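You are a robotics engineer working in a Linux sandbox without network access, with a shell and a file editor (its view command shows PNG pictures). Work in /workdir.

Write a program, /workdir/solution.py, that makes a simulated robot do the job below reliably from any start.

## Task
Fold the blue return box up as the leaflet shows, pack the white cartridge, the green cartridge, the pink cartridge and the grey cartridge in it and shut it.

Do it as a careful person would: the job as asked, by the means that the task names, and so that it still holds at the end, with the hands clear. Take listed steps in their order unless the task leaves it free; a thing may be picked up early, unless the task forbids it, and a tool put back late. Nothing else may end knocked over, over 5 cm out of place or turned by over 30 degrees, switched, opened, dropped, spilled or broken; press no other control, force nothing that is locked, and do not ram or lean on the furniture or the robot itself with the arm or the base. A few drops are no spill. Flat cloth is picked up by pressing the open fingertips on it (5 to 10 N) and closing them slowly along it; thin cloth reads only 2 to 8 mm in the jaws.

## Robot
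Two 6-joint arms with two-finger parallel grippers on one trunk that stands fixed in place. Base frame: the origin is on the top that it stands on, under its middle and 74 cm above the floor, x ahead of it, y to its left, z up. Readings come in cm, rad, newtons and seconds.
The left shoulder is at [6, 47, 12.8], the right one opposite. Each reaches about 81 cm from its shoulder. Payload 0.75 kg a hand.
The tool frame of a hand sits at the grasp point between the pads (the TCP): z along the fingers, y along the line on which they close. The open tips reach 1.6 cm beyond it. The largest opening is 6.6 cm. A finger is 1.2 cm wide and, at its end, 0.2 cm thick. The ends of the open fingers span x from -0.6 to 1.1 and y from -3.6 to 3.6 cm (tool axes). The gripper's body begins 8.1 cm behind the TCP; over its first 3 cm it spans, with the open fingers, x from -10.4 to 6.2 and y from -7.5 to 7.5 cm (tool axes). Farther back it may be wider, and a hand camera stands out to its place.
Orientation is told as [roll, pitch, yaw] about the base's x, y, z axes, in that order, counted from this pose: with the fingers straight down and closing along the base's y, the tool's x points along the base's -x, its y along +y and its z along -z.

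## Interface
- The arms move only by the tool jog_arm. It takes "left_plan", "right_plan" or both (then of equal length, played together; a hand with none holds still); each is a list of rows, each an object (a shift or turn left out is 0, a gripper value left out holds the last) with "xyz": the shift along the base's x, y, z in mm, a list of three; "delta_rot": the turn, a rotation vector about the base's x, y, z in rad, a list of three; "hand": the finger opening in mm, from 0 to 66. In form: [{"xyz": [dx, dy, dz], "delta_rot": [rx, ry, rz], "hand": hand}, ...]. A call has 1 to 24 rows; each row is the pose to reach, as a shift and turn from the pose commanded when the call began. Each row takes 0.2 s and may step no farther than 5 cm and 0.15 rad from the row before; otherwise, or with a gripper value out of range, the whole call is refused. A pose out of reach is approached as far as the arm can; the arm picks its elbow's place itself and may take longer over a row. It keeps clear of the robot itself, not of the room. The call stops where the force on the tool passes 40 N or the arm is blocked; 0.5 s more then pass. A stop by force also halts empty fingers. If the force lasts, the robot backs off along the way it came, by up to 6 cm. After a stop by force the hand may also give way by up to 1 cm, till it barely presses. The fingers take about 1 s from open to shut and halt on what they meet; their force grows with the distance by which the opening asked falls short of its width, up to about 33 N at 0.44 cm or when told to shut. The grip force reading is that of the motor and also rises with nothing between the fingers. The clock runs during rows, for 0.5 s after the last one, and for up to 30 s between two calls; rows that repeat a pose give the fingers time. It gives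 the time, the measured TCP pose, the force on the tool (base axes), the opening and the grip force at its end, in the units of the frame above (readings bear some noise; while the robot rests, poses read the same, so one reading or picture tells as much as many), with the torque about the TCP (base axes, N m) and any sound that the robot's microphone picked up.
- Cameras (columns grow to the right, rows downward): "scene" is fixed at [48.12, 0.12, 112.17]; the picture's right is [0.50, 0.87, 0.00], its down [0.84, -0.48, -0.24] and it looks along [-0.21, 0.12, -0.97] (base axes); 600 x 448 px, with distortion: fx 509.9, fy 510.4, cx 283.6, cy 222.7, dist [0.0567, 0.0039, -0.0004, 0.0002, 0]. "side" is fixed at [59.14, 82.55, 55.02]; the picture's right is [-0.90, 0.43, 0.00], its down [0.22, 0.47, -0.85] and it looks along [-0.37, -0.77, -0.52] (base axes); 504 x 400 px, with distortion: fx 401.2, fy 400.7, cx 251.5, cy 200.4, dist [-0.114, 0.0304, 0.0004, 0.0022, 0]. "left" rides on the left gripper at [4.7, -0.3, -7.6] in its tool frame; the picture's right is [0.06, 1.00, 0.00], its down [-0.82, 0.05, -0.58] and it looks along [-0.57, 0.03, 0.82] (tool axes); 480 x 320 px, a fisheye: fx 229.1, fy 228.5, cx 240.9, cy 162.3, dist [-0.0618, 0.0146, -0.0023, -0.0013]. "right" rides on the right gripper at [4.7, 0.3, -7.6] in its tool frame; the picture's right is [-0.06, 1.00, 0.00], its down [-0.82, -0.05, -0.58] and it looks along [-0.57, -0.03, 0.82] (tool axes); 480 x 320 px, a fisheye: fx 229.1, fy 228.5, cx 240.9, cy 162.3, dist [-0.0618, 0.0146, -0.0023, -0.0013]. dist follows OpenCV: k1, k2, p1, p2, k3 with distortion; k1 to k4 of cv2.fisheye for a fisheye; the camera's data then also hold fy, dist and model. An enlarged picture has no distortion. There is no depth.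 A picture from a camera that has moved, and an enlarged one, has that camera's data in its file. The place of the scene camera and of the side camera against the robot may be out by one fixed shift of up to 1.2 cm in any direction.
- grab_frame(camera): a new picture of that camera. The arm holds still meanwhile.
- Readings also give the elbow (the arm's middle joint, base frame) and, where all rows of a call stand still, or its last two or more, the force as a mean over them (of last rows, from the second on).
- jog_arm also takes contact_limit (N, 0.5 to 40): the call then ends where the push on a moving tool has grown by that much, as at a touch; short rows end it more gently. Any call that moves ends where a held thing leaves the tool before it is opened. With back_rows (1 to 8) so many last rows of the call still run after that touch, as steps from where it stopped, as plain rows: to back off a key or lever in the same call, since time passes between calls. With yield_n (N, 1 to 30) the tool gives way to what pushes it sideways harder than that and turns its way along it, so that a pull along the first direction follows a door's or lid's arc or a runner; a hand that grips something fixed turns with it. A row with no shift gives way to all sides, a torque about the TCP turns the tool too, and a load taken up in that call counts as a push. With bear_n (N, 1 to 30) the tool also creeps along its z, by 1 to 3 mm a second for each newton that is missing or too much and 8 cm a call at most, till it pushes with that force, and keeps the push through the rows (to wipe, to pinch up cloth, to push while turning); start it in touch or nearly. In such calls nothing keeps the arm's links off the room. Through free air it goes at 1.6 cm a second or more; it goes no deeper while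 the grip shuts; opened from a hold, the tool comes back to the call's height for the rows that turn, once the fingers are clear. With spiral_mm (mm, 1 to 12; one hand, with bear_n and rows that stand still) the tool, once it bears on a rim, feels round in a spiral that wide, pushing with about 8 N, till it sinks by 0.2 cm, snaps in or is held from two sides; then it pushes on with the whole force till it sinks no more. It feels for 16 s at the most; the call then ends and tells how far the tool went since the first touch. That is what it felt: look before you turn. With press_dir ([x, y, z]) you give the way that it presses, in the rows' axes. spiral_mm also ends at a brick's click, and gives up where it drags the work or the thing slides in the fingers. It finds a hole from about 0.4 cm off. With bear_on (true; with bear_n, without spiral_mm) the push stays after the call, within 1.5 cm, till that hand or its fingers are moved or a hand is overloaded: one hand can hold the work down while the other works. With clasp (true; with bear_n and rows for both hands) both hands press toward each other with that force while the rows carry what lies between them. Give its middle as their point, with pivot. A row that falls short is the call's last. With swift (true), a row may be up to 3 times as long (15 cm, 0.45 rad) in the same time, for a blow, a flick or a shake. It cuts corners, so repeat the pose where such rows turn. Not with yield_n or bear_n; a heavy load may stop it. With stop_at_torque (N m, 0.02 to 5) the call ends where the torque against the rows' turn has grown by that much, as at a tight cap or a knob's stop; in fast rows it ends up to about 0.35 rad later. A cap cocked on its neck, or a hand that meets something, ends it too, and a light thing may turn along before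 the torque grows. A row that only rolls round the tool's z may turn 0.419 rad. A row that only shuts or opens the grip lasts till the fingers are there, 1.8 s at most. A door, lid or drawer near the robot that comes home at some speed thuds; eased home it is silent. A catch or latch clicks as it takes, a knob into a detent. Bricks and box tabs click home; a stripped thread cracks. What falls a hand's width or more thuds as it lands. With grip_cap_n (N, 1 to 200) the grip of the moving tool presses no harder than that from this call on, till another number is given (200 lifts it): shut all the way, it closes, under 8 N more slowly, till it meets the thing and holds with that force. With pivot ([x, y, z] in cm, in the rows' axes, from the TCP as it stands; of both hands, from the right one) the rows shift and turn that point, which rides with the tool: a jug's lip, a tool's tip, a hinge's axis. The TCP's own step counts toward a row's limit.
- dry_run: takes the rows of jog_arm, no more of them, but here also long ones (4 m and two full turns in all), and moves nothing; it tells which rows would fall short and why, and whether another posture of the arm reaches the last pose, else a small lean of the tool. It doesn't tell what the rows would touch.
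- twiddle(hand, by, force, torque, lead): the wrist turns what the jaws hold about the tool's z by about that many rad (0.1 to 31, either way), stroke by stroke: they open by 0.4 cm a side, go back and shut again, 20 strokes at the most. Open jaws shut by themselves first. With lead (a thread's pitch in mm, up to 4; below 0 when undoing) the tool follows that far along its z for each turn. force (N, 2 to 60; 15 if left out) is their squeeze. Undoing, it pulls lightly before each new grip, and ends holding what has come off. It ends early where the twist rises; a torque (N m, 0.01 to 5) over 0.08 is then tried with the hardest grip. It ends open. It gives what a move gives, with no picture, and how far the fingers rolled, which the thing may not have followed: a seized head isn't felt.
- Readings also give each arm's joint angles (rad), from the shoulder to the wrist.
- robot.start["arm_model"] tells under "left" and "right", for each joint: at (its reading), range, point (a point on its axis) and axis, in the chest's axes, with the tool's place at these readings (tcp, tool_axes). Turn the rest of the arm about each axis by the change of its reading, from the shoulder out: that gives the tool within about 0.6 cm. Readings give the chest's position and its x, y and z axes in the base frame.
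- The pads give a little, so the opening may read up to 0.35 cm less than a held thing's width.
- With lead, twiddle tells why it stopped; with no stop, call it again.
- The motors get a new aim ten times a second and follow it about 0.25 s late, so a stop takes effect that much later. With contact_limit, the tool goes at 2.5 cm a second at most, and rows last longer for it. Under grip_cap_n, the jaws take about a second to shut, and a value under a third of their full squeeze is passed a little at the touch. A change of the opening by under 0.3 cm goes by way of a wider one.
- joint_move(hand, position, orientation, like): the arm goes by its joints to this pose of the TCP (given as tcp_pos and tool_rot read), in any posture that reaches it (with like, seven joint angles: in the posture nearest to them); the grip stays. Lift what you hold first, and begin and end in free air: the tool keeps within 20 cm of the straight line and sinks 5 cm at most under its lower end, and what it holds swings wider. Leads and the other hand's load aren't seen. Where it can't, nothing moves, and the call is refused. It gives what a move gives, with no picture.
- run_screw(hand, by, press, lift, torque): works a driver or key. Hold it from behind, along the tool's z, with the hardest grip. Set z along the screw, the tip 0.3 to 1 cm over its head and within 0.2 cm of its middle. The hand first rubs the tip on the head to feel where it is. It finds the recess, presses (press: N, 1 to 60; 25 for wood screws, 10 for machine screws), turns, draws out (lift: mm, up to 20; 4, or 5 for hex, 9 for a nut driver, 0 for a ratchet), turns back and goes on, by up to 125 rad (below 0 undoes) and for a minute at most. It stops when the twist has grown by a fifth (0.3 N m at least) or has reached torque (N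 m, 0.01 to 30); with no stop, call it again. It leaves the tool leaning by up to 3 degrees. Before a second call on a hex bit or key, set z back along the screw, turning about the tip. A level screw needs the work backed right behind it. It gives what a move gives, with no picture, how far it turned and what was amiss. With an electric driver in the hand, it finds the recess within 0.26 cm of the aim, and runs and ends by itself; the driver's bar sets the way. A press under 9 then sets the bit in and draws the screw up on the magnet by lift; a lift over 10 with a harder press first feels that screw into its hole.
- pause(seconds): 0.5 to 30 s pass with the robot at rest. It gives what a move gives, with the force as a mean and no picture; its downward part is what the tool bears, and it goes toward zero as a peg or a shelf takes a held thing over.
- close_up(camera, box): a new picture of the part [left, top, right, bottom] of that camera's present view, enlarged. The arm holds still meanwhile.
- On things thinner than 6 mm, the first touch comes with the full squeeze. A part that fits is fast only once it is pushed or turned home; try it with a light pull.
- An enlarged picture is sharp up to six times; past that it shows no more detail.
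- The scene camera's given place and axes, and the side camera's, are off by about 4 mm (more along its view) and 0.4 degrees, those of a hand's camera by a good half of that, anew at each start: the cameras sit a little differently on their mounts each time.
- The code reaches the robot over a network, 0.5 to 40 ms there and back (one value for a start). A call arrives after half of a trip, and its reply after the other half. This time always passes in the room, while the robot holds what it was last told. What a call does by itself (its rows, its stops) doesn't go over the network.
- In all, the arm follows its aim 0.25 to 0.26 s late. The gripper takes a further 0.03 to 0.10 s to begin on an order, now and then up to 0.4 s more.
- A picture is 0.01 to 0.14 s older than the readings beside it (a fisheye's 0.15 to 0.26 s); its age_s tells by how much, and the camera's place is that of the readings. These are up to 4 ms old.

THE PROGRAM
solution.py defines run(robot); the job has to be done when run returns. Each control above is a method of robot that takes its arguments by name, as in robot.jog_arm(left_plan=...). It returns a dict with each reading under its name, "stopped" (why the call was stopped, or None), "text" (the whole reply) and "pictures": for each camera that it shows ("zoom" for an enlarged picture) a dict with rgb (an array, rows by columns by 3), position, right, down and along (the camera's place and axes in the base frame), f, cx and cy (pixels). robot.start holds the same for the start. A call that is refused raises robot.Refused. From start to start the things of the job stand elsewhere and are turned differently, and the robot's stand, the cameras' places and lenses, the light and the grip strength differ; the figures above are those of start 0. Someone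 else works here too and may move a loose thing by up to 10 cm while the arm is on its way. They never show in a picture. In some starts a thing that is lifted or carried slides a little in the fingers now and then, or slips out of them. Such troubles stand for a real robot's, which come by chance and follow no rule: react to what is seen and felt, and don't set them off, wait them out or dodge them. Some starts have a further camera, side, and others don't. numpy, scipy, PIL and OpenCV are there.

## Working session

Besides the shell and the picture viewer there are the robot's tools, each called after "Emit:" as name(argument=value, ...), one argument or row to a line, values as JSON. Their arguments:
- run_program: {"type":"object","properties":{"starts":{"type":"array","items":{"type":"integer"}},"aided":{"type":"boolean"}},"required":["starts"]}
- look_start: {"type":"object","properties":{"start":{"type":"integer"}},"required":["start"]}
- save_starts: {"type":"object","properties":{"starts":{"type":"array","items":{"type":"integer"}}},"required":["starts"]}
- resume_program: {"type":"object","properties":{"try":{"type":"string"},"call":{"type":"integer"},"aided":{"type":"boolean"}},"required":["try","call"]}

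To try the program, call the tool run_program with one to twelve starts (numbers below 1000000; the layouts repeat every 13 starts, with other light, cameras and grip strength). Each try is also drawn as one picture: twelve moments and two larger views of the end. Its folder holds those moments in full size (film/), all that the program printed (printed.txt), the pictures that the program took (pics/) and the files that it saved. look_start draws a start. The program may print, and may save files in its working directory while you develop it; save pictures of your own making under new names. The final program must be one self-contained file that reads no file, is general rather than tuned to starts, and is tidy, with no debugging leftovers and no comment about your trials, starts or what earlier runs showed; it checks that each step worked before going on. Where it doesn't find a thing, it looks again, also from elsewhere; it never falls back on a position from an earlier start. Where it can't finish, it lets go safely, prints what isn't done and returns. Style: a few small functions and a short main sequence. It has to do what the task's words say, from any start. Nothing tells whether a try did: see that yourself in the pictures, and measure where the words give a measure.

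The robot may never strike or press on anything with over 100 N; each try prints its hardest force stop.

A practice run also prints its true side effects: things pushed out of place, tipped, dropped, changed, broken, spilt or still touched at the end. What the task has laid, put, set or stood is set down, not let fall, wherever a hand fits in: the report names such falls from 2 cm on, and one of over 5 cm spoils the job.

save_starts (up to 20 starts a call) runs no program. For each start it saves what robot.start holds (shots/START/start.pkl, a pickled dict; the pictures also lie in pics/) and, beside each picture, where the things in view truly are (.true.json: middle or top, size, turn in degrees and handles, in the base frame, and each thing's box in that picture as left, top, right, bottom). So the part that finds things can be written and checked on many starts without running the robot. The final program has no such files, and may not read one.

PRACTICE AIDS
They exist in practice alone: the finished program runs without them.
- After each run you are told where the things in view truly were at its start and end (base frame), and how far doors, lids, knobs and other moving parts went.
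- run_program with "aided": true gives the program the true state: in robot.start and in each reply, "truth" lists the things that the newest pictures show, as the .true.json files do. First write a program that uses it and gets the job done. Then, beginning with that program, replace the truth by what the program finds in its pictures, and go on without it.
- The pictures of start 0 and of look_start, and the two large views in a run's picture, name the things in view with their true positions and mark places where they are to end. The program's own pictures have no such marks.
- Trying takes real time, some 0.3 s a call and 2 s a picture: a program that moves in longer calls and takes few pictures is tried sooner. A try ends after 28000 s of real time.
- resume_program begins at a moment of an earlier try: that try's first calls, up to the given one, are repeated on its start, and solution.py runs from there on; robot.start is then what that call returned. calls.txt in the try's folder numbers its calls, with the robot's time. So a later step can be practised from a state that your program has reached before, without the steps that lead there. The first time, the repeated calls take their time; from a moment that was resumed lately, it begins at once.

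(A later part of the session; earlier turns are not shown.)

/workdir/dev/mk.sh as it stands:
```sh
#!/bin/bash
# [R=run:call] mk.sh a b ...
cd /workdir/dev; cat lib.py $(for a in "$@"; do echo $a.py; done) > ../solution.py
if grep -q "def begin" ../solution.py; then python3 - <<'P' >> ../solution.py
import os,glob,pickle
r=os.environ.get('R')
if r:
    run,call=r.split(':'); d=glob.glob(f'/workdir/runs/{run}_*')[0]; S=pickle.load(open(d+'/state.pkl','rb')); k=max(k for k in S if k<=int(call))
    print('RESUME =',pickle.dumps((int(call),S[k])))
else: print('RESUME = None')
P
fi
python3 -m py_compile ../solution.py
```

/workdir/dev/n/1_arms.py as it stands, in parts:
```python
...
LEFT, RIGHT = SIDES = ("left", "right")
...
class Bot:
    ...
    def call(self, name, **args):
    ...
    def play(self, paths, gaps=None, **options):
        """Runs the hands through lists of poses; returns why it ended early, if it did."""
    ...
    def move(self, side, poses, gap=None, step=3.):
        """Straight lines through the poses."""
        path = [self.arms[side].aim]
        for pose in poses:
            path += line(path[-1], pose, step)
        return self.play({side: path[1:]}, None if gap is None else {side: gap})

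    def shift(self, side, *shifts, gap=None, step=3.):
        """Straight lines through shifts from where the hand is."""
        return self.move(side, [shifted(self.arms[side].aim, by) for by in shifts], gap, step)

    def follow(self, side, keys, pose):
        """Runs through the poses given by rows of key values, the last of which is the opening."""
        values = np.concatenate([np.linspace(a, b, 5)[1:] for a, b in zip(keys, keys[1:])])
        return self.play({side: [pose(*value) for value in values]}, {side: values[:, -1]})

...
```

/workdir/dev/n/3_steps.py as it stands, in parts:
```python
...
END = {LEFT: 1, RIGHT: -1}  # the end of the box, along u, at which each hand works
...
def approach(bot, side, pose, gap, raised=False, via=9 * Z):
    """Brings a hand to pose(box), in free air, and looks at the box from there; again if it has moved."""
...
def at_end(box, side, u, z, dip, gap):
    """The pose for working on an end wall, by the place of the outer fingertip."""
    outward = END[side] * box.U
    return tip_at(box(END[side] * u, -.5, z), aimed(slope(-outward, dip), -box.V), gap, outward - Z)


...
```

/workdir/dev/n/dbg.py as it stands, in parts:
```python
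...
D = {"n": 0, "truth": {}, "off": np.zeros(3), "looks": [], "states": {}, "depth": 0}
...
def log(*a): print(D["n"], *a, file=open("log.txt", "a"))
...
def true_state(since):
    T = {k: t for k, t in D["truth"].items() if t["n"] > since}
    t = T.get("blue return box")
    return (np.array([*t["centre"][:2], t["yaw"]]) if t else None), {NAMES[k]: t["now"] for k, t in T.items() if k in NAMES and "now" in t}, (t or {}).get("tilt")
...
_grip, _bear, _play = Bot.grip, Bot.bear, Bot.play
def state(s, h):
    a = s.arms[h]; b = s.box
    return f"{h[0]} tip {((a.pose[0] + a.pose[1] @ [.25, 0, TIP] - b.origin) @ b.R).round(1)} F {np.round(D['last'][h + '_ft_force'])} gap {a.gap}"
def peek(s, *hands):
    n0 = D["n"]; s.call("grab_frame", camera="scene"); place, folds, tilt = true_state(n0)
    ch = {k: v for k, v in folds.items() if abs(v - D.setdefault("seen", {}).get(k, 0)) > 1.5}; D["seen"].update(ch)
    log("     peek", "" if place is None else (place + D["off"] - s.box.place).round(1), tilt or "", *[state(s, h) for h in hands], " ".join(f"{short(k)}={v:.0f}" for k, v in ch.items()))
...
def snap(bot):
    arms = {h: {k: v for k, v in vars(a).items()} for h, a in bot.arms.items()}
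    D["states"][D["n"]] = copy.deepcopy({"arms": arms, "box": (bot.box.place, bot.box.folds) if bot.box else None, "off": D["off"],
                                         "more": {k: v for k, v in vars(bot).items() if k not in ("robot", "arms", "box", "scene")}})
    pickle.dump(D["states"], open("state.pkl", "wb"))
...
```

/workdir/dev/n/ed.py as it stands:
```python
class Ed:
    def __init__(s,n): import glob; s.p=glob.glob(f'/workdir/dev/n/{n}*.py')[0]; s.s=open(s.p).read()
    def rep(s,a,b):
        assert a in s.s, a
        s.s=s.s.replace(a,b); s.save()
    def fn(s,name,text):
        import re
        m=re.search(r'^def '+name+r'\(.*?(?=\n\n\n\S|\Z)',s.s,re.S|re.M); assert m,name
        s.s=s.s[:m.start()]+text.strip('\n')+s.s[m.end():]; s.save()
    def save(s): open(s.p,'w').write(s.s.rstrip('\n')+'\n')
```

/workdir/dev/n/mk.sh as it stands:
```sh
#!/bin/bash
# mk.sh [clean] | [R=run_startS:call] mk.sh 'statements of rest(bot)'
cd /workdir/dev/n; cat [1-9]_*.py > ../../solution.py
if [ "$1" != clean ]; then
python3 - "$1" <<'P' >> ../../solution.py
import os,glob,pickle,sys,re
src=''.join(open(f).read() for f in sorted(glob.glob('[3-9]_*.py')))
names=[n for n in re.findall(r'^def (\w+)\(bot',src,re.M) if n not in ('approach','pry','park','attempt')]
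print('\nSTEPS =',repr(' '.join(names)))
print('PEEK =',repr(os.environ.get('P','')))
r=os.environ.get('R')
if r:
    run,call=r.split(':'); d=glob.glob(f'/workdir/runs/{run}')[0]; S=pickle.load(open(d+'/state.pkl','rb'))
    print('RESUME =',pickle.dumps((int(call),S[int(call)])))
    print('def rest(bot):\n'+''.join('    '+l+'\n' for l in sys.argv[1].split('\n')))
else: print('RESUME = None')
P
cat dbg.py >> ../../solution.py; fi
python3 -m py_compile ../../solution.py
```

View /workdir/view/a.png

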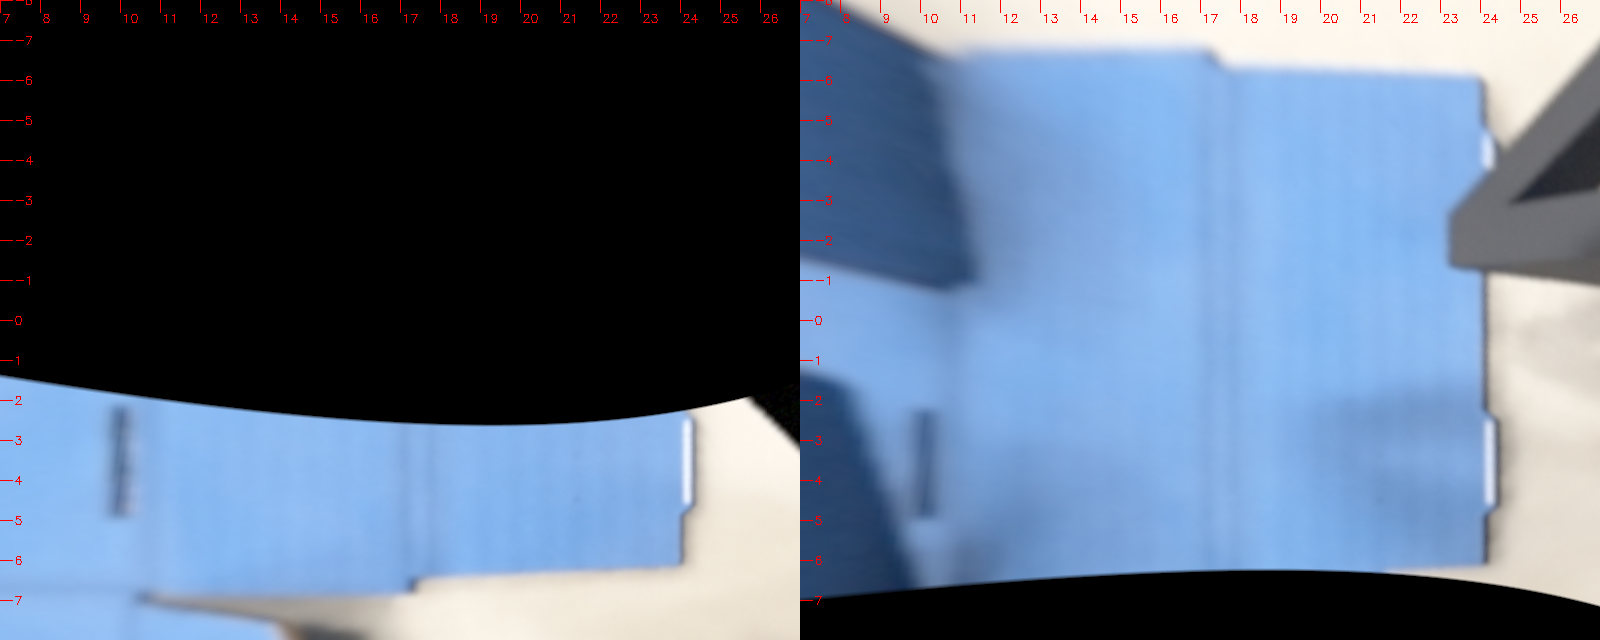

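```bash
cd /workdir/dev/n; python3 - <<'P'
from ed import Ed
e=Ed('dbg')
e.rep('def grip_(','''def tell(s, h, tag=""):
    n0 = D["n"]; s.call("grab_frame", camera="scene"); s.call("grab_frame", camera=h); place, folds, tilt = true_state(n0); e = END[h]
    log("  tell", tag, state(s, h), "fing", D["last"][h + "_finger_force"], "tilt", tilt, [folds.get((k, e)) for k in ("outer", "top", "inner")], "click" * s.clicked)
def grip_(''')
P
cd /workdir; R=080_start2:271 dev/n/mk.sh "$(cat <<'E'
side=LEFT; arm=bot.arms[side]
low = np.clip(6.3 * np.sin(np.radians(bot.box.folds["outer", 1])) - 1, 1.4, 3.4)
keys = [(26, low, 40, 5.5), (20, low, 38, 5.5), (16.3, low, 36, 5.5), (14, 3.7, 35, 5.5), (11.5, 3.7, 35, 5.5), (11.4, 3.7, 55, 4.6), (11.9, 4.5, 75, 4.2), (12, 4.3, 85, 3.9), (11.9, 3.3, 90, 4), (11.7, 2.4, 90, 4), (11.4, 2.5, 90, 2.7), (11.2, 2.6, 90, 1.4)]
box = approach(bot, side, lambda box: at_end(box, side, *keys[0]), 5.5, via=6 * Z)
bot.clicked = False
for pair in zip(keys, keys[1:]):
    bot.follow(side, pair, lambda *key: at_end(box, side, *key)); tell(bot, side, pair[1])
snap(bot)
for gap in (.9, .8, .7, .6):
    _grip(bot, side, gap); tell(bot, side, gap)
    for k in range(3):
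        _bear(bot, side, 8 + 6 * k, 5); tell(bot, side, "bear")
    if bot.clicked: break
    bot.move(side, [arm.pose]); _grip(bot, side, 2.6); tell(bot, side, "open")
    bot.move(side, [at_end(box, side, 11.5, 3.3, 90, 2.6)]); tell(bot, side, "up")
E
)"
```

```text
(no output)
```

Emit:
resume_program(
  try="080_start2",
  call=271,
  aided=true,
)

```text
start 2: the program ran to its end; ended at 460 s after 120 calls; force stops 0; side effects: filter box right inner is still touched; filter box left front ear is still touched; filter box left back ear is still touched; picture: runs/081_start2/film.png
truly, at the start (base frame, cm): blue return box middle [22.8, -6.9, 0.2], turned 80.0 degrees; white cartridge middle [34.0, 44.6, 1.5], turned -175.0 degrees; blue return box inside top [22.4, -6.8, 0.3], turned 80.0 degrees; green cartridge middle [34.2, 37.9, 1.5], turned 179.0 degrees; pink cartridge middle [34.5, 31.2, 1.5], turned -175.0 degrees; grey cartridge middle [34.7, 24.5, 1.5], turned 179.0 degrees; blue return box left front ear middle [30.1, -21.8, 0.2], turned to -0.0 degrees (shut 90.0, open 0.0); small filter tray middle [34.4, 34.6, 0.6], turned -178.0 degrees; blue return box left inner wall middle [19.3, -27.5, 0.2], turned to 0.0 degrees (shut 90.0, open 0.0); blue return box left wall top middle [19.9, -24.1, 0.2], turned to 0.0 degrees (shut 90.0, open 0.0); blue return box right inner wall middle [26.2, 13.7, 0.2], turned to 0.0 degrees (shut 90.0, open 0.0); blue return box left outer wall middle [20.4, -20.7, 0.2], turned to 0.0 degrees (shut 90.0, open 0.0); blue return box right wall top middle [25.7, 10.4, 0.2], turned to 0.0 degrees (shut 90.0, open 0.0); blue return box right outer wall middle [25.1, 6.9, 0.2], turned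 to 0.0 degrees (shut 90.0, open 0.0); blue return box right back ear middle [15.5, 8.0, 0.2], turned to 0.0 degrees (shut 90.0, open 0.0); blue return box right front ear middle [34.5, 4.8, 0.2], turned to -0.0 degrees (shut 90.0, open 0.0)
truly, at the end (base frame, cm): blue return box middle [30.2, -3.9, 0.3], turned 87.0 degrees; white cartridge middle [34.0, 44.6, 1.5], turned -175.0 degrees; blue return box inside top [29.8, -3.9, 0.4], turned 87.0 degrees; green cartridge middle [34.2, 37.9, 1.5], turned 179.0 degrees; pink cartridge middle [34.5, 31.2, 1.5], turned -175.0 degrees; grey cartridge middle [34.7, 24.4, 1.5], turned 177.0 degrees; blue return box right inner wall middle [30.6, 5.4, 4.1], turned to 100.7 degrees (shut 90.0, open 0.0); blue return box right outer wall middle [30.7, 7.0, 3.6], turned to 88.8 degrees (shut 90.0, open 0.0); blue return box right wall top middle [30.6, 6.7, 6.9], turned to 62.2 degrees (shut 90.0, open 0.0); blue return box right front ear middle [34.3, 6.4, 3.5], turned to 89.5 degrees (shut 90.0, open 0.0); blue return box right back ear middle [27.1, 6.7, 3.4], turned to 89.6 degrees (shut 90.0, open 0.0); blue return box left front ear middle [33.4, -15.2, 3.2], turned to 77.7 degrees (shut 90.0, open 0.0); blue return box left back ear middle [26.0, -14.9, 3.1], turned to 76.6 degrees (shut 90.0, open 0.0); blue return box left outer wall middle [29.6, -17.9, 0.2], turned to 1.4 degrees (shut 90.0, open 0.0); blue return box left wall top middle [29.4, -21.4, 0.2], turned to -0.1 degrees (shut 90.0, open 0.0); blue return box left lid wing middle [21.4, -15.7, 12.9], turned to 1.3 degrees (shut 90.0, open 0.0)
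truly, parts that move: blue return box left front ear turns from 90 (shut) to 0 (open) degrees: -0 at the start, -17.9 to 79.1 on the way, 77.7 at the end; blue return box left inner wall turns from 90 (shut) to 0 (open) degrees: 0 at the start, 0 to 1.8 on the way, 0.1 at the end; blue return box left wall top turns from 90 (shut) to 0 (open) degrees: 0 at the start, -0.4 to 1.2 on the way, -0.1 at the end; blue return box right inner wall turns from 90 (shut) to 0 (open) degrees: 0 at the start, 0 to 115.7 on the way, 100.7 at the end; blue return box left outer wall turns from 90 (shut) to 0 (open) degrees: 0 at the start, -3.9 to 2.6 on the way, 1.4 at the end; blue return box right wall top turns from 90 (shut) to 0 (open) degrees: 0 at the start, 0 to 79.1 on the way, 62.2 at the end; blue return box right outer wall turns from 90 (shut) to 0 (open) degrees: 0 at the start, -0.9 to 91.3 on the way, 88.8 at the end; blue return box right back ear turns from 90 (shut) to 0 (open) degrees: 0 at the start, -23.5 to 121.5 on the way, 89.6 at the end
```

```bash
cd /workdir; dev/n/lg.sh 081_start2 | cut -c1-150
```

```text
274 look [29.4 -3.8 87.8] be+=85 B=91/92 L=0 T=0 fe+=85 F=90/88 i+=17/13 o+=32 t+=16/18 be-=66/73 fe-=76/73
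282 look l [29.4 -3.9 87.8] o+=32/34
285 tell (20, np.float64(2.337328952859636), 38, 5.5) l tip [18.4 -0.4 4.4] F [-7 6 5] gap 5.44 fing 0.1 tilt 0 [42.2, 18.7, 13.5]
288 tell (16.3, np.float64(2.337328952859636), 36, 5.5) l tip [14.8 -0.5 4.6] F [-6 7 5] gap 5.46 fing 0.5 tilt 0 [71.0, 20.5, 13.4]
291 tell (14, 3.7, 35, 5.5) l tip [12.5 -0.5 5.8] F [-6 6 2] gap 5.47 fing 0.1 tilt 0 [86.0, 20.0, 13.4]
294 tell (11.5, 3.7, 35, 5.5) l tip [10.2 -0.6 5.7] F [-6 11 6] gap 5.48 fing 0.0 tilt 0 [90.4, 42.1, 25.4]
297 tell (11.4, 3.7, 55, 4.6) l tip [9.5 -0.7 5.2] F [-6 8 6] gap 4.61 fing 1.9 tilt 0 [90.3, 66.8, 33.4]
300 tell (11.9, 4.5, 75, 4.2) l tip [9.8 -0.7 5.1] F [-4 7 3] gap 4.22 fing 2.3 tilt 0 [89.3, 73.5, 43.3]
303 tell (12, 4.3, 85, 3.9) l tip [9.9 -0.4 4.2] F [-7 9 2] gap 3.96 fing 1.0 tilt 0 [88.1, 78.3, 58.4]
306 tell (11.9, 3.3, 90, 4) l tip [9.9 -0.4 3] F [-6 10 2] gap 3.96 fing 0.4 tilt 0 [87.8, 79.1, 69.8]
309 tell (11.7, 2.4, 90, 4) l tip [9.7 -0.3 2.1] F [1 -2 7] gap 3.95 fing 0.4 tilt 0 [88.1, 78.2, 74.9]
312 tell (11.4, 2.5, 90, 2.7) l tip [10.1 -0.3 1.7] F [7 -15 -2] gap 2.77 fing 0.2 tilt 0 [88.8, 78.2, 86.3]
313 ! stopped in row 4 (left hand): the held thing left the tool
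313 lag [0.2 0.2 -1] l tip [10.8 -0.3 1.6] F [-5 7 -2] gap 1.36
315 tell (11.2, 2.6, 90, 1.4) l tip [10.8 -0.3 1.6] F [-5 7 -2] gap 1.36 fing 1.0 tilt 0 [89.8, 69.3, 108.3]
316 ! stopped in row 6 (left hand): the held thing left the tool
318 tell 0.9 l tip [10.7 -0.3 1.6] F [-2 2 -2] gap 1.28 fing 0.0 tilt 0 [89.9, 69.3, 109.1]
321 tell bear l tip [10.8 -0.4 1] F [4 -5 5] gap 0.94 fing 3.1 tilt 0 [90.0, 69.0, 111.0]
324 tell bear l tip [10.8 -0.7 0.4] F [-2 2 22] gap 0.94 fing 3.3 tilt 0 [90.0, 68.5, 111.2]
327 tell bear l tip [10.7 -0.7 0.4] F [-2 4 23] gap 0.94 fing 3.0 tilt 0 [90.0, 68.5, 111.2]
331 tell open l tip [10.8 -0.6 1] F [-2 3 -2] gap 2.64 fing 0.1 tilt 1 [89.4, 67.6, 103.9]
334 tell up l tip [10.1 -0.4 3.4] F [-2 2 -5] gap 2.64 fing 0.5 tilt 2 [88.4, 61.2, 97.3]
337 tell 0.8 l tip [10.6 -0.6 3.6] F [1 4 1] gap 0.88 fing 6.3 tilt 3 [90.3, 64.9, 114.9]
340 tell bear l tip [10.4 -0.7 3] F [2 3 5] gap 0.88 fing 6.7 tilt 1 [90.4, 64.9, 114.9]
343 tell bear l tip [10.3 -0.9 2.2] F [-1 9 13] gap 0.95 fing 7.6 tilt 0 [90.4, 65.0, 114.7]
346 tell bear l tip [10.3 -1.1 0.6] F [-0 8 14] gap 0.95 fing 7.6 tilt 0 [90.2, 66.6, 113.3]
350 tell open l tip [10.1 -0.4 1.2] F [-1 3 -4] gap 2.61 fing 0.5 tilt 1 [89.3, 65.4, 104.3]
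353 tell up l tip [10.2 0.4 2.9] F [1 -3 -8] gap 2.62 fing 0.8 tilt 2 [89.1, 62.0, 104.4]
356 tell 0.7 l tip [10.3 0.4 3.1] F [3 -3 -0] gap 0.8 fing 22.4 tilt 2 [90.3, 64.6, 115.3]
359 tell bear l tip [10.3 0.2 2.6] F [4 -3 3] gap 0.8 fing 22.0 tilt 1 [90.3, 64.8, 115.1]
362 tell bear l tip [10.2 0.1 2.4] F [2 3 20] gap 0.8 fing 21.6 tilt 0 [90.4, 64.9, 115.0]
365 tell bear l tip [10.1 0 2.4] F [-2 6 22] gap 0.8 fing 22.4 tilt 0 [90.4, 64.9, 115.0]
369 tell open l tip [10 0.3 2.9] F [0 1 -3] gap 2.67 fing 0.5 tilt 1 [89.0, 63.8, 101.4]
372 tell up l tip [10.1 0.1 3.3] F [-3 0 -5] gap 2.66 fing 1.1 tilt 1 [88.9, 62.6, 101.6]
375 tell 0.6 l tip [10.3 -0.1 3.5] F [-2 3 0] gap 0.81 fing 23.5 tilt 1 [90.2, 64.5, 115.4]
378 tell bear l tip [10.3 -0.4 3.1] F [1 -1 11] gap 0.81 fing 23.5 tilt 0 [90.3, 64.3, 115.5]
381 tell bear l tip [10.3 -0.4 3.1] F [-0 1 19] gap 0.81 fing 23.6 tilt 0 [90.4, 64.2, 115.6]
384 tell bear l tip [10.2 -0.4 3.1] F [-2 4 23] gap 0.84 fing 22.9 tilt 0 [90.4, 64.2, 115.6]
388 tell open l tip [10.3 -0.3 3.7] F [-4 7 -2] gap 2.65 fing 0.5 tilt 1 [88.9, 62.3, 101.7]
391 tell up l tip [10.3 -0.3 3.7] F [-8 9 -0] gap 2.63 fing 1.0 tilt 1 [88.8, 62.2, 100.7]
```

```bash
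cd /workdir; for s in 1 5 10; do echo == $s; dev/n/lg.sh 080_start$s | awk '/>> hold_end/{f=1} />> pack/{f=0} f' | grep -v ">>" | cut -c1-130 | head -24; done;  dev/n/lg.sh 080_start1 356 400 | grep -v ">>" | cut -c1-130
```

```text
== 1
398 look l [30.6 -3.4 84.2] be+=90 fe+=90/90 i+=90/98 o+=90/90 t+=90/81
402 grip 0.0 l tip [10.6 -0.1 2.8] F [2 -3 4] gap 0.82
407 look [27.1 3.7 90.4] 
431 look r [27.1 3.6 90.3] be-=81 fe-=85/87 o-=1
449 look r [26.9 3.6 90.5] F=90/87 be-=86 fe-=88/91 o-=-1
467 look r [26.7 3.8 91.3] err [-0.5 0 0.3] o-=38 t-=27/31 i-=18/1
469 look [26.8 3.8 91.3] err [-0.5 0.1 0.3]
477 look r [26.8 3.7 91.2] err [-0.5 0 0.2] o-=38/45
489 grip 0.0 r tip [-10.8 -0.7 2.3] F [2 6 -2] gap 0.88
490 grip 0.95 r tip [-10.8 -0.7 2.3] F [3 6 -2] gap 0.95
491 ! heard: click, click
491 bear 10 r tip [-10.7 -1 1.7] F [-0 0 9] gap 1.03
493 grip 4.5600000000000005 r tip [-10.7 -0.9 1.8] F [-4 -7 -3] gap 4.58
498 look r [26.8 3.4 91] err [-0.5 -0.1 -0] o-=94 t-=90/81 i-=90
504 bear 10 r tip [-9 -1.2 6.7] F [-2 -3 13] gap 0.01
== 5
349 look l [30.1 -4.1 85.1] be+=90 fe+=90/90 i+=90/91 o+=90/90 t+=90/88
356 grip 0.0 l tip [10.6 -0 3.3] F [2 -3 5] gap 0.85
358 look [30.1 -4.2 85.1] be+=90/90
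361 look [26.9 3.8 90.3] tilt 1
372 look r [26.9 3.6 90.1] be-=67/66
388 look r [26.9 3.6 90] be-=78 fe-=84/86 o-=2
398 lag [0.3 -0.4 -0.9] r tip [-6.4 2.1 11.1] F [-1 -1 -6] gap 0.01
402 look r [27.1 3.5 90.4] be-=84 fe-=88/90 o-=3
413 look r [27 3.5 89.7] be-=86 fe-=89/90
435 look r [27 3.6 90.3] o-=47 t-=13/28 i-=11/1
456 ! heard: click, click
456 ! stopped in row 4 (right hand): the held thing left the tool
457 grip 0.0 r tip [-10.8 -0.5 2.5] F [6 11 0] gap 0.83
458 grip 0.95 r tip [-10.8 -0.4 2.5] F [-3 -6 -2] gap 0.91
459 bear 10 r tip [-10.6 -0.7 1.4] F [2 4 7] gap 1.0
460 ! stopped in row 1 (right hand): the held thing left the tool
461 grip 4.62 r tip [-10.5 -1 1.8] F [-1 -1 -8] gap 4.65
466 look r [27.2 3.4 90.3] o-=89 t-=89/85 i-=90
473 bear 10 r tip [-9.3 -1.3 6.8] F [-3 -3 13] gap 0.01
== 10
350 look l [29.5 -3.8 88.2] be+=90 fe+=90/90 i+=90/93 o+=90/90 t+=90/86
355 grip 0.0 l tip [10.5 -0.3 2.8] F [4 -7 9] gap 0.83
360 look [27.2 3.2 90.3] tilt 2
371 look r [27.1 3.3 90.3] be-=66/66
387 look r [27.1 3.3 90] be-=80 fe-=86/86 o-=2
391 lag [0.2 -0.4 -1] r tip [-6.5 2.1 11] F [-1 -1 -8] gap 0.01
395 look r [27.1 3.2 89.9] be-=83 fe-=85/86
406 look r [26.9 3.2 89] be-=86 fe-=86/86 o-=1
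428 look r [27.1 3.6 89.7] o-=46 t-=15/30 i-=15/1
438 look r [27 3.5 89.4] o-=46/44
450 grip 0.0 r tip [-10.8 -0.5 2.4] F [2 6 -2] gap 0.85
451 ! heard: click, click
451 grip 0.95 r tip [-10.8 -0.4 2.4] F [-4 -6 -2] gap 0.85
452 bear 10 r tip [-10.8 -0.7 1.3] F [0 -1 9] gap 1.0
453 ! stopped in row 1 (right hand): the held thing left the tool
454 grip 4.51 r tip [-10.7 -1 1.9] F [2 6 -6] gap 4.56
456 lag [0.2 -0.2 1.3] r tip [-22.8 -0.7 11] F [0 2 5] gap 6.56
459 look r [27 3.3 89.2] o-=87 t-=89/83 i-=90
460 lag [0 -0 1.2] r tip [-14 -1 9.8] F [-6 -8 3] gap 0.02
464 bear 10 r tip [-9.3 -1.2 6.9] F [-7 -9 13] gap 0.02
356 FAILED roll_end the end wall's tabs have not clicked home
366 look l [30.5 -3.5 84.5] tilt 1
378 grip 0.0 l tip [10.7 -0.6 2] F [10 -16 0] gap 0.82
379 grip 0.95 l tip [10.7 -0.5 2] F [9 -15 -2] gap 0.96
380 bear 10 l tip [10.6 -0.8 1.2] F [2 -4 7] gap 0.99
382 grip 4.57 l tip [10.5 -0.8 1.8] F [-4 6 -4] gap 4.57
387 look l [30.5 -3.5 84.4] tilt 1 o+=86 t+=90/76
394 ! heard: click, click
394 bear 10 l tip [9.4 -1.2 6.7] F [-0 3 13] gap 0.0
398 look l [30.6 -3.4 84.2] be+=90 fe+=90/90 i+=90/98 o+=90/90 t+=90/81
```

```bash
cd /workdir; R=081_start2:315 dev/n/mk.sh "$(cat <<'E'
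side=LEFT; arm=bot.arms[side]
bot.shift(RIGHT, 4 * Z); tell(bot, side, "R off"); peek(bot)
for gap in (.9, .8):
    _grip(bot, side, gap); tell(bot, side, gap)
    for k in range(2):
        _bear(bot, side, 8 + 6 * k, 5); tell(bot, side, "bear")
    if bot.clicked: break
    bot.move(side, [arm.pose]); _grip(bot, side, 2.6); tell(bot, side, "open")
    bot.move(side, [at_end(bot.box, side, 11.5, 3.3, 90, 2.6)]); tell(bot, side, "up")
E
)"
```

```text
(no output)
```

Emit:
resume_program(
  try="081_start2",
  call=315,
  aided=true,
)

```text
start 2: the program ran to its end; ended at 438 s after 37 calls; force stops 0; side effects: filter box right side is still touched; filter box right inner is still touched; picture: runs/082_start2/film.png
truly, at the start (base frame, cm): blue return box middle [22.8, -6.9, 0.2], turned 80.0 degrees; white cartridge middle [34.0, 44.6, 1.5], turned -175.0 degrees; blue return box inside top [22.4, -6.8, 0.3], turned 80.0 degrees; green cartridge middle [34.2, 37.9, 1.5], turned 179.0 degrees; pink cartridge middle [34.5, 31.2, 1.5], turned -175.0 degrees; grey cartridge middle [34.7, 24.5, 1.5], turned 179.0 degrees; blue return box left front ear middle [30.1, -21.8, 0.2], turned to -0.0 degrees (shut 90.0, open 0.0); small filter tray middle [34.4, 34.6, 0.6], turned -178.0 degrees; blue return box left inner wall middle [19.3, -27.5, 0.2], turned to 0.0 degrees (shut 90.0, open 0.0); blue return box left wall top middle [19.9, -24.1, 0.2], turned to 0.0 degrees (shut 90.0, open 0.0); blue return box right inner wall middle [26.2, 13.7, 0.2], turned to 0.0 degrees (shut 90.0, open 0.0); blue return box left outer wall middle [20.4, -20.7, 0.2], turned to 0.0 degrees (shut 90.0, open 0.0); blue return box right wall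 top middle [25.7, 10.4, 0.2], turned to 0.0 degrees (shut 90.0, open 0.0); blue return box right outer wall middle [25.1, 6.9, 0.2], turned to 0.0 degrees (shut 90.0, open 0.0); blue return box right back ear middle [15.5, 8.0, 0.2], turned to 0.0 degrees (shut 90.0, open 0.0); blue return box right front ear middle [34.5, 4.8, 0.2], turned to -0.0 degrees (shut 90.0, open 0.0)
truly, at the end (base frame, cm): blue return box middle [29.6, -2.9, 1.2], turned 88.0 degrees; white cartridge middle [34.0, 44.6, 1.5], turned -175.0 degrees; blue return box inside top [29.2, -2.9, 1.3], turned 88.0 degrees; green cartridge middle [34.2, 37.9, 1.5], turned 179.0 degrees; pink cartridge middle [34.5, 31.2, 1.5], turned -175.0 degrees; grey cartridge middle [34.7, 24.4, 1.5], turned 177.0 degrees; blue return box right inner wall middle [29.4, 6.5, 4.8], turned to 100.8 degrees (shut 90.0, open 0.0); blue return box right outer wall middle [29.5, 8.0, 4.3], turned to 89.0 degrees (shut 90.0, open 0.0); blue return box right front ear middle [33.5, 7.5, 5.1], turned to 89.4 degrees (shut 90.0, open 0.0); blue return box right wall top middle [29.0, 7.8, 7.6], turned to 61.9 degrees (shut 90.0, open 0.0); blue return box right back ear middle [25.5, 7.8, 3.9], turned to 89.4 degrees (shut 90.0, open 0.0); blue return box left front ear middle [32.8, -14.4, 5.1], turned to 73.2 degrees (shut 90.0, open 0.0); blue return box left back ear middle [24.4, -14.4, 3.8], turned to 65.5 degrees (shut 90.0, open 0.0); blue return box left outer wall middle [29.1, -16.9, 1.2], turned to 1.0 degrees (shut 90.0, open 0.0); blue return box left wall top middle [29.0, -20.4, 1.3], turned to 0.1 degrees (shut 90.0, open 0.0); blue return box front wall middle [36.1, -3.1, 5.3], turned to 82.9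 degrees (shut 90.0, open 0.0)
truly, parts that move: blue return box left front ear turns from 90 (shut) to 0 (open) degrees: -0 at the start, -0 to 73.5 on the way, 73.2 at the end; blue return box left inner wall turns from 90 (shut) to 0 (open) degrees: 0 at the start, 0 to 0.1 on the way, 0.1 at the end; blue return box left wall top turns from 90 (shut) to 0 (open) degrees: 0 at the start, -0.2 to 0.1 on the way, 0.1 at the end; blue return box right inner wall turns from 90 (shut) to 0 (open) degrees: 0 at the start, 0 to 113.6 on the way, 100.8 at the end; blue return box left outer wall turns from 90 (shut) to 0 (open) degrees: 0 at the start, 0 to 1.5 on the way, 1 at the end; blue return box right wall top turns from 90 (shut) to 0 (open) degrees: 0 at the start, 0 to 79.1 on the way, 61.9 at the end; blue return box right outer wall turns from 90 (shut) to 0 (open) degrees: 0 at the start, 0 to 90.4 on the way, 89 at the end; blue return box right back ear turns from 90 (shut) to 0 (open) degrees: 0 at the start, 0 to 90 on the way, 89.4 at the end
```

```bash
cd /workdir; dev/n/lg.sh 082_start2 | cut -c1-170
```

```text
319 tell R off l tip [10.8 -0.3 1.6] F [-4 7 -2] gap 1.4 fing 1.0 tilt 0 [89.6, 69.4, 105.7]
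320 peek [0 0.3 0.2] o+=90 i+=106 fe+=90 t+=69 be+=90 fe-=66 be-=66
321 ! stopped in row 6 (left hand): the held thing left the tool
323 tell 0.9 l tip [10.9 -0.4 1.5] F [-4 6 1] gap 1.32 fing 1.3 tilt 0 [89.8, 67.0, 108.8]
326 tell bear l tip [10.9 -0.6 1.2] F [2 -4 7] gap 0.9 fing 9.6 tilt 0 [90.1, 68.2, 111.8]
329 tell bear l tip [10.7 -0.8 0.4] F [-2 3 9] gap 1.1 fing 16.7 tilt 0 [89.9, 68.5, 109.4]
330 ! stopped in row 1 (left hand): the held thing left the tool
333 tell open l tip [10.9 -0.9 0.9] F [2 -6 -5] gap 2.61 fing 1.1 tilt 0 [89.0, 64.6, 99.1]
336 tell up l tip [10.2 -0.7 2.9] F [1 -0 -7] gap 2.62 fing 1.1 tilt 13 [89.0, 64.3, 99.3]
339 tell 0.8 l tip [10.2 -0.7 3.2] F [3 -2 -8] gap 0.9 fing 5.2 tilt 13 [90.1, 66.3, 113.6]
342 tell bear l tip [9.9 -0.8 2.7] F [3 -5 -1] gap 0.86 fing 17.1 tilt 13 [90.1, 67.1, 112.9]
345 tell bear l tip [9.6 -1.1 1.5] F [2 -1 8] gap 0.87 fing 17.6 tilt 5 [90.1, 67.0, 112.9]
349 tell open l tip [10.1 -0.8 1.7] F [2 -2 2] gap 2.88 fing 0.6 tilt 0 [88.8, 62.1, 97.4]
352 tell up l tip [10.7 -0.1 3.1] F [-2 2 -5] gap 2.5 fing 1.5 tilt 9 [89.0, 61.9, 100.8]
```

```bash
cd /workdir; R=080_start2:271 dev/n/mk.sh "$(cat <<'E'
side=LEFT; arm=bot.arms[side]
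low = float(np.clip(6.3 * np.sin(np.radians(bot.box.folds["outer", 1])) - 1, 1.4, 3.4))
keys = [(26, low, 40, 5.5), (20, low, 38, 5.5), (16.3, low, 36, 5.5), (14, 3.7, 35, 5.5), (11.5, 3.9, 35, 5.5), (11.2, 4.1, 35, 4.3), (11.2, 3.9, 35, 3.5)]
box = approach(bot, side, lambda box: at_end(box, side, *keys[0]), 5.5, via=6 * Z)
bot.clicked = False
for pair in zip(keys, keys[1:]):
    bot.follow(side, pair, lambda *key: at_end(box, side, *key))
    if pair[1][0] < 12: tell(bot, side, pair[1])
snap(bot)
_bear(bot, side, 4, 6); tell(bot, side, "bear")
keys = [(11.2, 3.3, 35, 3.5), (11.4, 3.9, 55, 4.2), (11.9, 4.5, 75, 4.2), (12, 4.3, 85, 3.9), (11.9, 3.5, 90, 4), (11.7, 3, 90, 4), (11.4, 3, 90, 2.7), (11.2, 3, 90, 1.8), (11.1, 3, 90, 1.4), (11, 3, 90, 1.)]
for pair in zip(keys, keys[1:]):
    bot.follow(side, pair, lambda *key: at_end(box, side, *key)); tell(bot, side, pair[1])
snap(bot); peek(bot)
E
)"
```

```text
(no output)
```

Emit:
resume_program(
  try="080_start2",
  call=271,
  aided=true,
)

```text
start 2: the program ran to its end; ended at 423 s after 51 calls; force stops 0; side effects: filter box right side is still touched; filter box right inner is still touched; filter box left front ear is still touched; filter box left back ear is still touched; picture: runs/083_start2/film.png
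truly, at the start (base frame, cm): blue return box middle [22.8, -6.9, 0.2], turned 80.0 degrees; white cartridge middle [34.0, 44.6, 1.5], turned -175.0 degrees; blue return box inside top [22.4, -6.8, 0.3], turned 80.0 degrees; green cartridge middle [34.2, 37.9, 1.5], turned 179.0 degrees; pink cartridge middle [34.5, 31.2, 1.5], turned -175.0 degrees; grey cartridge middle [34.7, 24.5, 1.5], turned 179.0 degrees; blue return box left front ear middle [30.1, -21.8, 0.2], turned to -0.0 degrees (shut 90.0, open 0.0); small filter tray middle [34.4, 34.6, 0.6], turned -178.0 degrees; blue return box left inner wall middle [19.3, -27.5, 0.2], turned to 0.0 degrees (shut 90.0, open 0.0); blue return box left wall top middle [19.9, -24.1, 0.2], turned to 0.0 degrees (shut 90.0, open 0.0); blue return box right inner wall middle [26.2, 13.7, 0.2], turned to 0.0 degrees (shut 90.0, open 0.0); blue return box left outer wall middle [20.4, -20.7, 0.2], turned to 0.0 degrees (shut 90.0, open 0.0); blue return box right wall top middle [25.7, 10.4, 0.2], turned to 0.0 degrees (shut 90.0, open 0.0); blue return box right outer wall middle [25.1, 6.9, 0.2], turned to 0.0 degrees (shut 90.0, open 0.0); blue return box right back ear middle [15.5, 8.0, 0.2], turned to 0.0 degrees (shut 90.0, open 0.0); blue return box right front ear middle [34.5, 4.8, 0.2], turned to -0.0 degrees (shut 90.0, open 0.0)
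truly, at the end (base frame, cm): blue return box middle [29.8, -3.4, 0.2], turned 88.0 degrees; white cartridge middle [34.0, 44.6, 1.5], turned -175.0 degrees; blue return box inside top [29.4, -3.4, 0.4], turned 88.0 degrees; green cartridge middle [34.2, 37.9, 1.5], turned 179.0 degrees; pink cartridge middle [34.5, 31.2, 1.5], turned -175.0 degrees; grey cartridge middle [34.7, 24.5, 1.5], turned 179.0 degrees; blue return box right inner wall middle [30.2, 6.3, 3.7], turned to 92.7 degrees (shut 90.0, open 0.0); blue return box right outer wall middle [30.2, 7.5, 3.4], turned to 89.2 degrees (shut 90.0, open 0.0); blue return box right wall top middle [30.2, 7.1, 6.6], turned to 77.3 degrees (shut 90.0, open 0.0); blue return box right front ear middle [33.9, 7.0, 3.3], turned to 89.5 degrees (shut 90.0, open 0.0); blue return box right back ear middle [26.6, 7.2, 3.2], turned to 89.6 degrees (shut 90.0, open 0.0); blue return box left front ear middle [33.3, -15.2, 3.2], turned to 67.8 degrees (shut 90.0, open 0.0); blue return box left back ear middle [25.6, -14.7, 3.1], turned to 70.6 degrees (shut 90.0, open 0.0); blue return box left outer wall middle [29.3, -17.4, 0.2], turned to 0.5 degrees (shut 90.0, open 0.0); blue return box left wall top middle [29.1, -20.9, 0.2], turned to -0.2 degrees (shut 90.0, open 0.0); blue return box left lid wing middle [21.1, -15.2, 12.9], turned to 1.3 degrees (shut 90.0, open 0.0)
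truly, parts that move: blue return box left front ear turns from 90 (shut) to 0 (open) degrees: -0 at the start, -0 to 73.5 on the way, 67.8 at the end; blue return box left inner wall turns from 90 (shut) to 0 (open) degrees: 0 at the start, 0 to 0.1 on the way, 0.1 at the end; blue return box left wall top turns from 90 (shut) to 0 (open) degrees: 0 at the start, -0.2 to 0 on the way, -0.2 at the end; blue return box right inner wall turns from 90 (shut) to 0 (open) degrees: 0 at the start, 0 to 92.7 on the way, 92.7 at the end; blue return box left outer wall turns from 90 (shut) to 0 (open) degrees: 0 at the start, 0 to 0.5 on the way, 0.5 at the end; blue return box right wall top turns from 90 (shut) to 0 (open) degrees: 0 at the start, 0 to 98.4 on the way, 77.3 at the end; blue return box right outer wall turns from 90 (shut) to 0 (open) degrees: 0 at the start, 0 to 90.4 on the way, 89.2 at the end; blue return box right back ear turns from 90 (shut) to 0 (open) degrees: 0 at the start, 0 to 90 on the way, 89.6 at the end
```

```bash
cd /workdir; dev/n/lg.sh 083_start2 | cut -c1-170
```

```text
274 look [29.4 -3.8 87.8] be+=85 B=91/92 L=0 T=0 fe+=85 F=90/88 i+=17/13 o+=32 t+=16/18 be-=66/73 fe-=76/73
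279 look l [29.4 -3.9 87.8] o+=32/34
285 tell (11.5, 3.9, 35, 5.5) l tip [10.1 -0.6 5.9] F [-6 11 5] gap 5.47 fing 0.2 tilt 0 [90.4, 40.1, 24.6]
288 tell (11.2, 4.1, 35, 4.3) l tip [9.8 -0.7 6] F [2 -1 8] gap 4.41 fing 2.1 tilt 0 [90.2, 43.1, 28.2]
291 tell (11.2, 3.9, 35, 3.5) l tip [10 -0.6 5.7] F [1 -2 10] gap 3.6 fing 3.0 tilt 0 [90.2, 56.6, 29.1]
294 tell bear l tip [10.1 -0.6 5.5] F [-1 -1 9] gap 3.58 fing 2.8 tilt 0 [88.6, 65.3, 25.6]
297 tell (11.4, 3.9, 55, 4.2) l tip [9.7 -0.5 5.4] F [-6 8 3] gap 4.22 fing 0.7 tilt 0 [88.9, 73.3, 24.5]
300 tell (11.9, 4.5, 75, 4.2) l tip [9.9 -0.6 5.5] F [-6 10 4] gap 4.21 fing 0.6 tilt 0 [89.1, 75.2, 34.8]
303 tell (12, 4.3, 85, 3.9) l tip [10.1 -0.6 4.8] F [-6 11 4] gap 3.98 fing 0.5 tilt 0 [87.9, 92.2, 35.9]
306 tell (11.9, 3.5, 90, 4) l tip [9.8 -0.3 3.7] F [-7 10 2] gap 3.96 fing 1.9 tilt 0 [88.7, 98.1, 42.7]
309 tell (11.7, 3, 90, 4) l tip [9.7 -0.3 3.1] F [-6 8 3] gap 3.95 fing 0.4 tilt 0 [88.8, 98.2, 47.2]
312 tell (11.4, 3, 90, 2.7) l tip [10.1 -0.2 2.7] F [7 -16 1] gap 2.73 fing 0.9 tilt 0 [89.1, 98.4, 62.0]
315 tell (11.2, 3, 90, 1.8) l tip [10.3 -0.2 2.7] F [2 -7 1] gap 2.01 fing 16.5 tilt 0 [89.0, 89.3, 75.0]
318 tell (11.1, 3, 90, 1.4) l tip [10.4 -0.2 2.8] F [2 -7 0] gap 1.83 fing 30.4 tilt 0 [89.0, 84.5, 81.9]
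321 tell (11, 3, 90, 1.0) l tip [10.5 -0.2 2.8] F [7 -14 -0] gap 1.58 fing 22.1 tilt 0 [89.2, 77.4, 92.6]
322 peek [0.1 0.2 0.2] fe-=68 be-=71 i+=93 t+=77 o+=89 fe+=90 be+=90
```

```bash
cd /workdir; R=083_start2:321 dev/n/mk.sh "$(cat <<'E'
side=LEFT; arm=bot.arms[side]
_grip(bot, side, 0); tell(bot, side, 0)
_grip(bot, side, 0); tell(bot, side, 0)
_grip(bot, side, 1.3); tell(bot, side, 1.3)
_grip(bot, side, .95); tell(bot, side, .95)
_bear(bot, side, 10, 5); tell(bot, side, "bear")
_grip(bot, side, 3); tell(bot, side, 3)
E
)"
```

```text
(no output)
```

Emit:
resume_program(
  try="083_start2",
  call=321,
  aided=true,
)

```text
start 2: the program ran to its end; ended at 435 s after 19 calls; force stops 0; side effects: filter box right inner is still touched; filter box left front ear is still touched; filter box left back ear is still touched; picture: runs/084_start2/film.png
truly, at the start (base frame, cm): blue return box middle [22.8, -6.9, 0.2], turned 80.0 degrees; white cartridge middle [34.0, 44.6, 1.5], turned -175.0 degrees; blue return box inside top [22.4, -6.8, 0.3], turned 80.0 degrees; green cartridge middle [34.2, 37.9, 1.5], turned 179.0 degrees; pink cartridge middle [34.5, 31.2, 1.5], turned -175.0 degrees; grey cartridge middle [34.7, 24.5, 1.5], turned 179.0 degrees; blue return box left front ear middle [30.1, -21.8, 0.2], turned to -0.0 degrees (shut 90.0, open 0.0); small filter tray middle [34.4, 34.6, 0.6], turned -178.0 degrees; blue return box left inner wall middle [19.3, -27.5, 0.2], turned to 0.0 degrees (shut 90.0, open 0.0); blue return box left wall top middle [19.9, -24.1, 0.2], turned to 0.0 degrees (shut 90.0, open 0.0); blue return box right inner wall middle [26.2, 13.7, 0.2], turned to 0.0 degrees (shut 90.0, open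 0.0); blue return box left outer wall middle [20.4, -20.7, 0.2], turned to 0.0 degrees (shut 90.0, open 0.0); blue return box right wall top middle [25.7, 10.4, 0.2], turned to 0.0 degrees (shut 90.0, open 0.0); blue return box right outer wall middle [25.1, 6.9, 0.2], turned to 0.0 degrees (shut 90.0, open 0.0); blue return box right back ear middle [15.5, 8.0, 0.2], turned to 0.0 degrees (shut 90.0, open 0.0); blue return box right front ear middle [34.5, 4.8, 0.2], turned to -0.0 degrees (shut 90.0, open 0.0)
truly, at the end (base frame, cm): blue return box middle [29.9, -3.5, 0.2], turned 88.0 degrees; white cartridge middle [34.0, 44.6, 1.5], turned -175.0 degrees; blue return box inside top [29.5, -3.5, 0.3], turned 88.0 degrees; green cartridge middle [34.2, 37.9, 1.5], turned 179.0 degrees; pink cartridge middle [34.5, 31.2, 1.5], turned -175.0 degrees; grey cartridge middle [34.7, 24.5, 1.5], turned 179.0 degrees; blue return box right outer wall middle [30.3, 7.4, 3.3], turned to 88.9 degrees (shut 90.0, open 0.0); blue return box right inner wall middle [30.2, 6.0, 3.7], turned to 94.0 degrees (shut 90.0, open 0.0); blue return box right front ear middle [34.0, 6.9, 3.2], turned to 89.5 degrees (shut 90.0, open 0.0); blue return box right wall top middle [30.3, 7.1, 6.6], turned to 71.5 degrees (shut 90.0, open 0.0); blue return box left front ear middle [33.3, -15.2, 3.2], turned to 68.1 degrees (shut 90.0, open 0.0); blue return box left back ear middle [25.7, -14.8, 3.1], turned to 70.9 degrees (shut 90.0, open 0.0); blue return box left outer wall middle [29.3, -17.5, 0.2], turned to 0.5 degrees (shut 90.0, open 0.0); blue return box left wall top middle [29.2, -20.9, 0.2], turned to -0.2 degrees (shut 90.0, open 0.0); blue return box left lid wing middle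 [21.2, -15.2, 12.9], turned to 1.3 degrees (shut 90.0, open 0.0); blue return box front wall middle [36.6, -3.7, 3.3], turned to 89.2 degrees (shut 90.0, open 0.0)
truly, parts that move: blue return box left front ear turns from 90 (shut) to 0 (open) degrees: -0 at the start, -0 to 73.5 on the way, 68.1 at the end; blue return box left inner wall turns from 90 (shut) to 0 (open) degrees: 0 at the start, 0 to 0.1 on the way, 0.1 at the end; blue return box left wall top turns from 90 (shut) to 0 (open) degrees: 0 at the start, -0.2 to 0 on the way, -0.2 at the end; blue return box right inner wall turns from 90 (shut) to 0 (open) degrees: 0 at the start, 0 to 111 on the way, 94 at the end; blue return box left outer wall turns from 90 (shut) to 0 (open) degrees: 0 at the start, 0 to 0.5 on the way, 0.5 at the end; blue return box right wall top turns from 90 (shut) to 0 (open) degrees: 0 at the start, 0 to 98.4 on the way, 71.5 at the end; blue return box right outer wall turns from 90 (shut) to 0 (open) degrees: 0 at the start, 0 to 90.4 on the way, 88.9 at the end; blue return box right back ear turns from 90 (shut) to 0 (open) degrees: 0 at the start, 0 to 90 on the way, 89.6 at the end
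```

```bash
cd /workdir; dev/n/lg.sh 084_start2 | cut -c1-170
```

```text
325 tell 0 l tip [10.8 -0.3 2.8] F [8 -13 1] gap 0.84 fing 26.7 tilt 0 [90.3, 69.0, 111.0]
328 tell 0 l tip [10.8 -0.3 2.8] F [5 -9 -2] gap 0.84 fing 27.3 tilt 0 [90.2, 69.0, 111.0]
331 tell 1.3 l tip [10.8 -0.3 2.8] F [-4 7 -2] gap 1.36 fing 0.0 tilt 0 [89.9, 69.3, 109.4]
334 tell 0.95 l tip [10.8 -0.3 2.8] F [3 -4 1] gap 0.99 fing 4.6 tilt 0 [89.9, 69.3, 109.4]
337 tell bear l tip [10.7 -0.4 2.1] F [2 -1 10] gap 1.04 fing 5.4 tilt 0 [90.2, 68.9, 110.0]
338 lag [-0.1 0 1.3] l tip [10.6 -0.4 2.1] F [-2 3 3] gap 3.03
340 tell 3 l tip [10.6 -0.4 2.1] F [-2 3 3] gap 3.03 fing 0.2 tilt 0 [88.9, 71.5, 94.0]
```

```bash
cd /workdir; R=080_start2:271 dev/n/mk.sh "$(cat <<'E'
side=LEFT; arm=bot.arms[side]
low = float(np.clip(6.3 * np.sin(np.radians(bot.box.folds["outer", 1])) - 1, 1.4, 3.4))
keys = [(26, low, 40, 5.5), (20, low, 38, 5.5), (16.3, low, 36, 5.5), (14, 3.7, 35, 5.5), (11.5, 3.7, 35, 5.5), (11.4, 3.7, 55, 4.6), (11.9, 4.5, 75, 4.2), (12, 4.3, 85, 3.9), (11.9, 3.6, 90, 4), (12, 3.4, 97, 3.8), (12.1, 3.6, 105, 3.2), (11.9, 3.6, 105, 2.3)]
box = approach(bot, side, lambda box: at_end(box, side, *keys[0]), 5.5, via=6 * Z)
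bot.clicked = False
for pair in zip(keys, keys[1:]):
    bot.follow(side, pair, lambda *key: at_end(box, side, *key))
    if pair[1][2] > 85: tell(bot, side, pair[1])
snap(bot)
bot.play({side: [arm.aim] * 6}, {side: 0}, grip_cap_n=7); tell(bot, side, "cap")
bot.play({side: [arm.aim] * 6}, {side: 0}, grip_cap_n=7); tell(bot, side, "cap")
for k in range(3):
    _bear(bot, side, 8, 5); tell(bot, side, "bear")
bot.play({side: [arm.aim] * 6}, {side: 4}, grip_cap_n=200); tell(bot, side, "open")
E
)"
```

```text
(no output)
```

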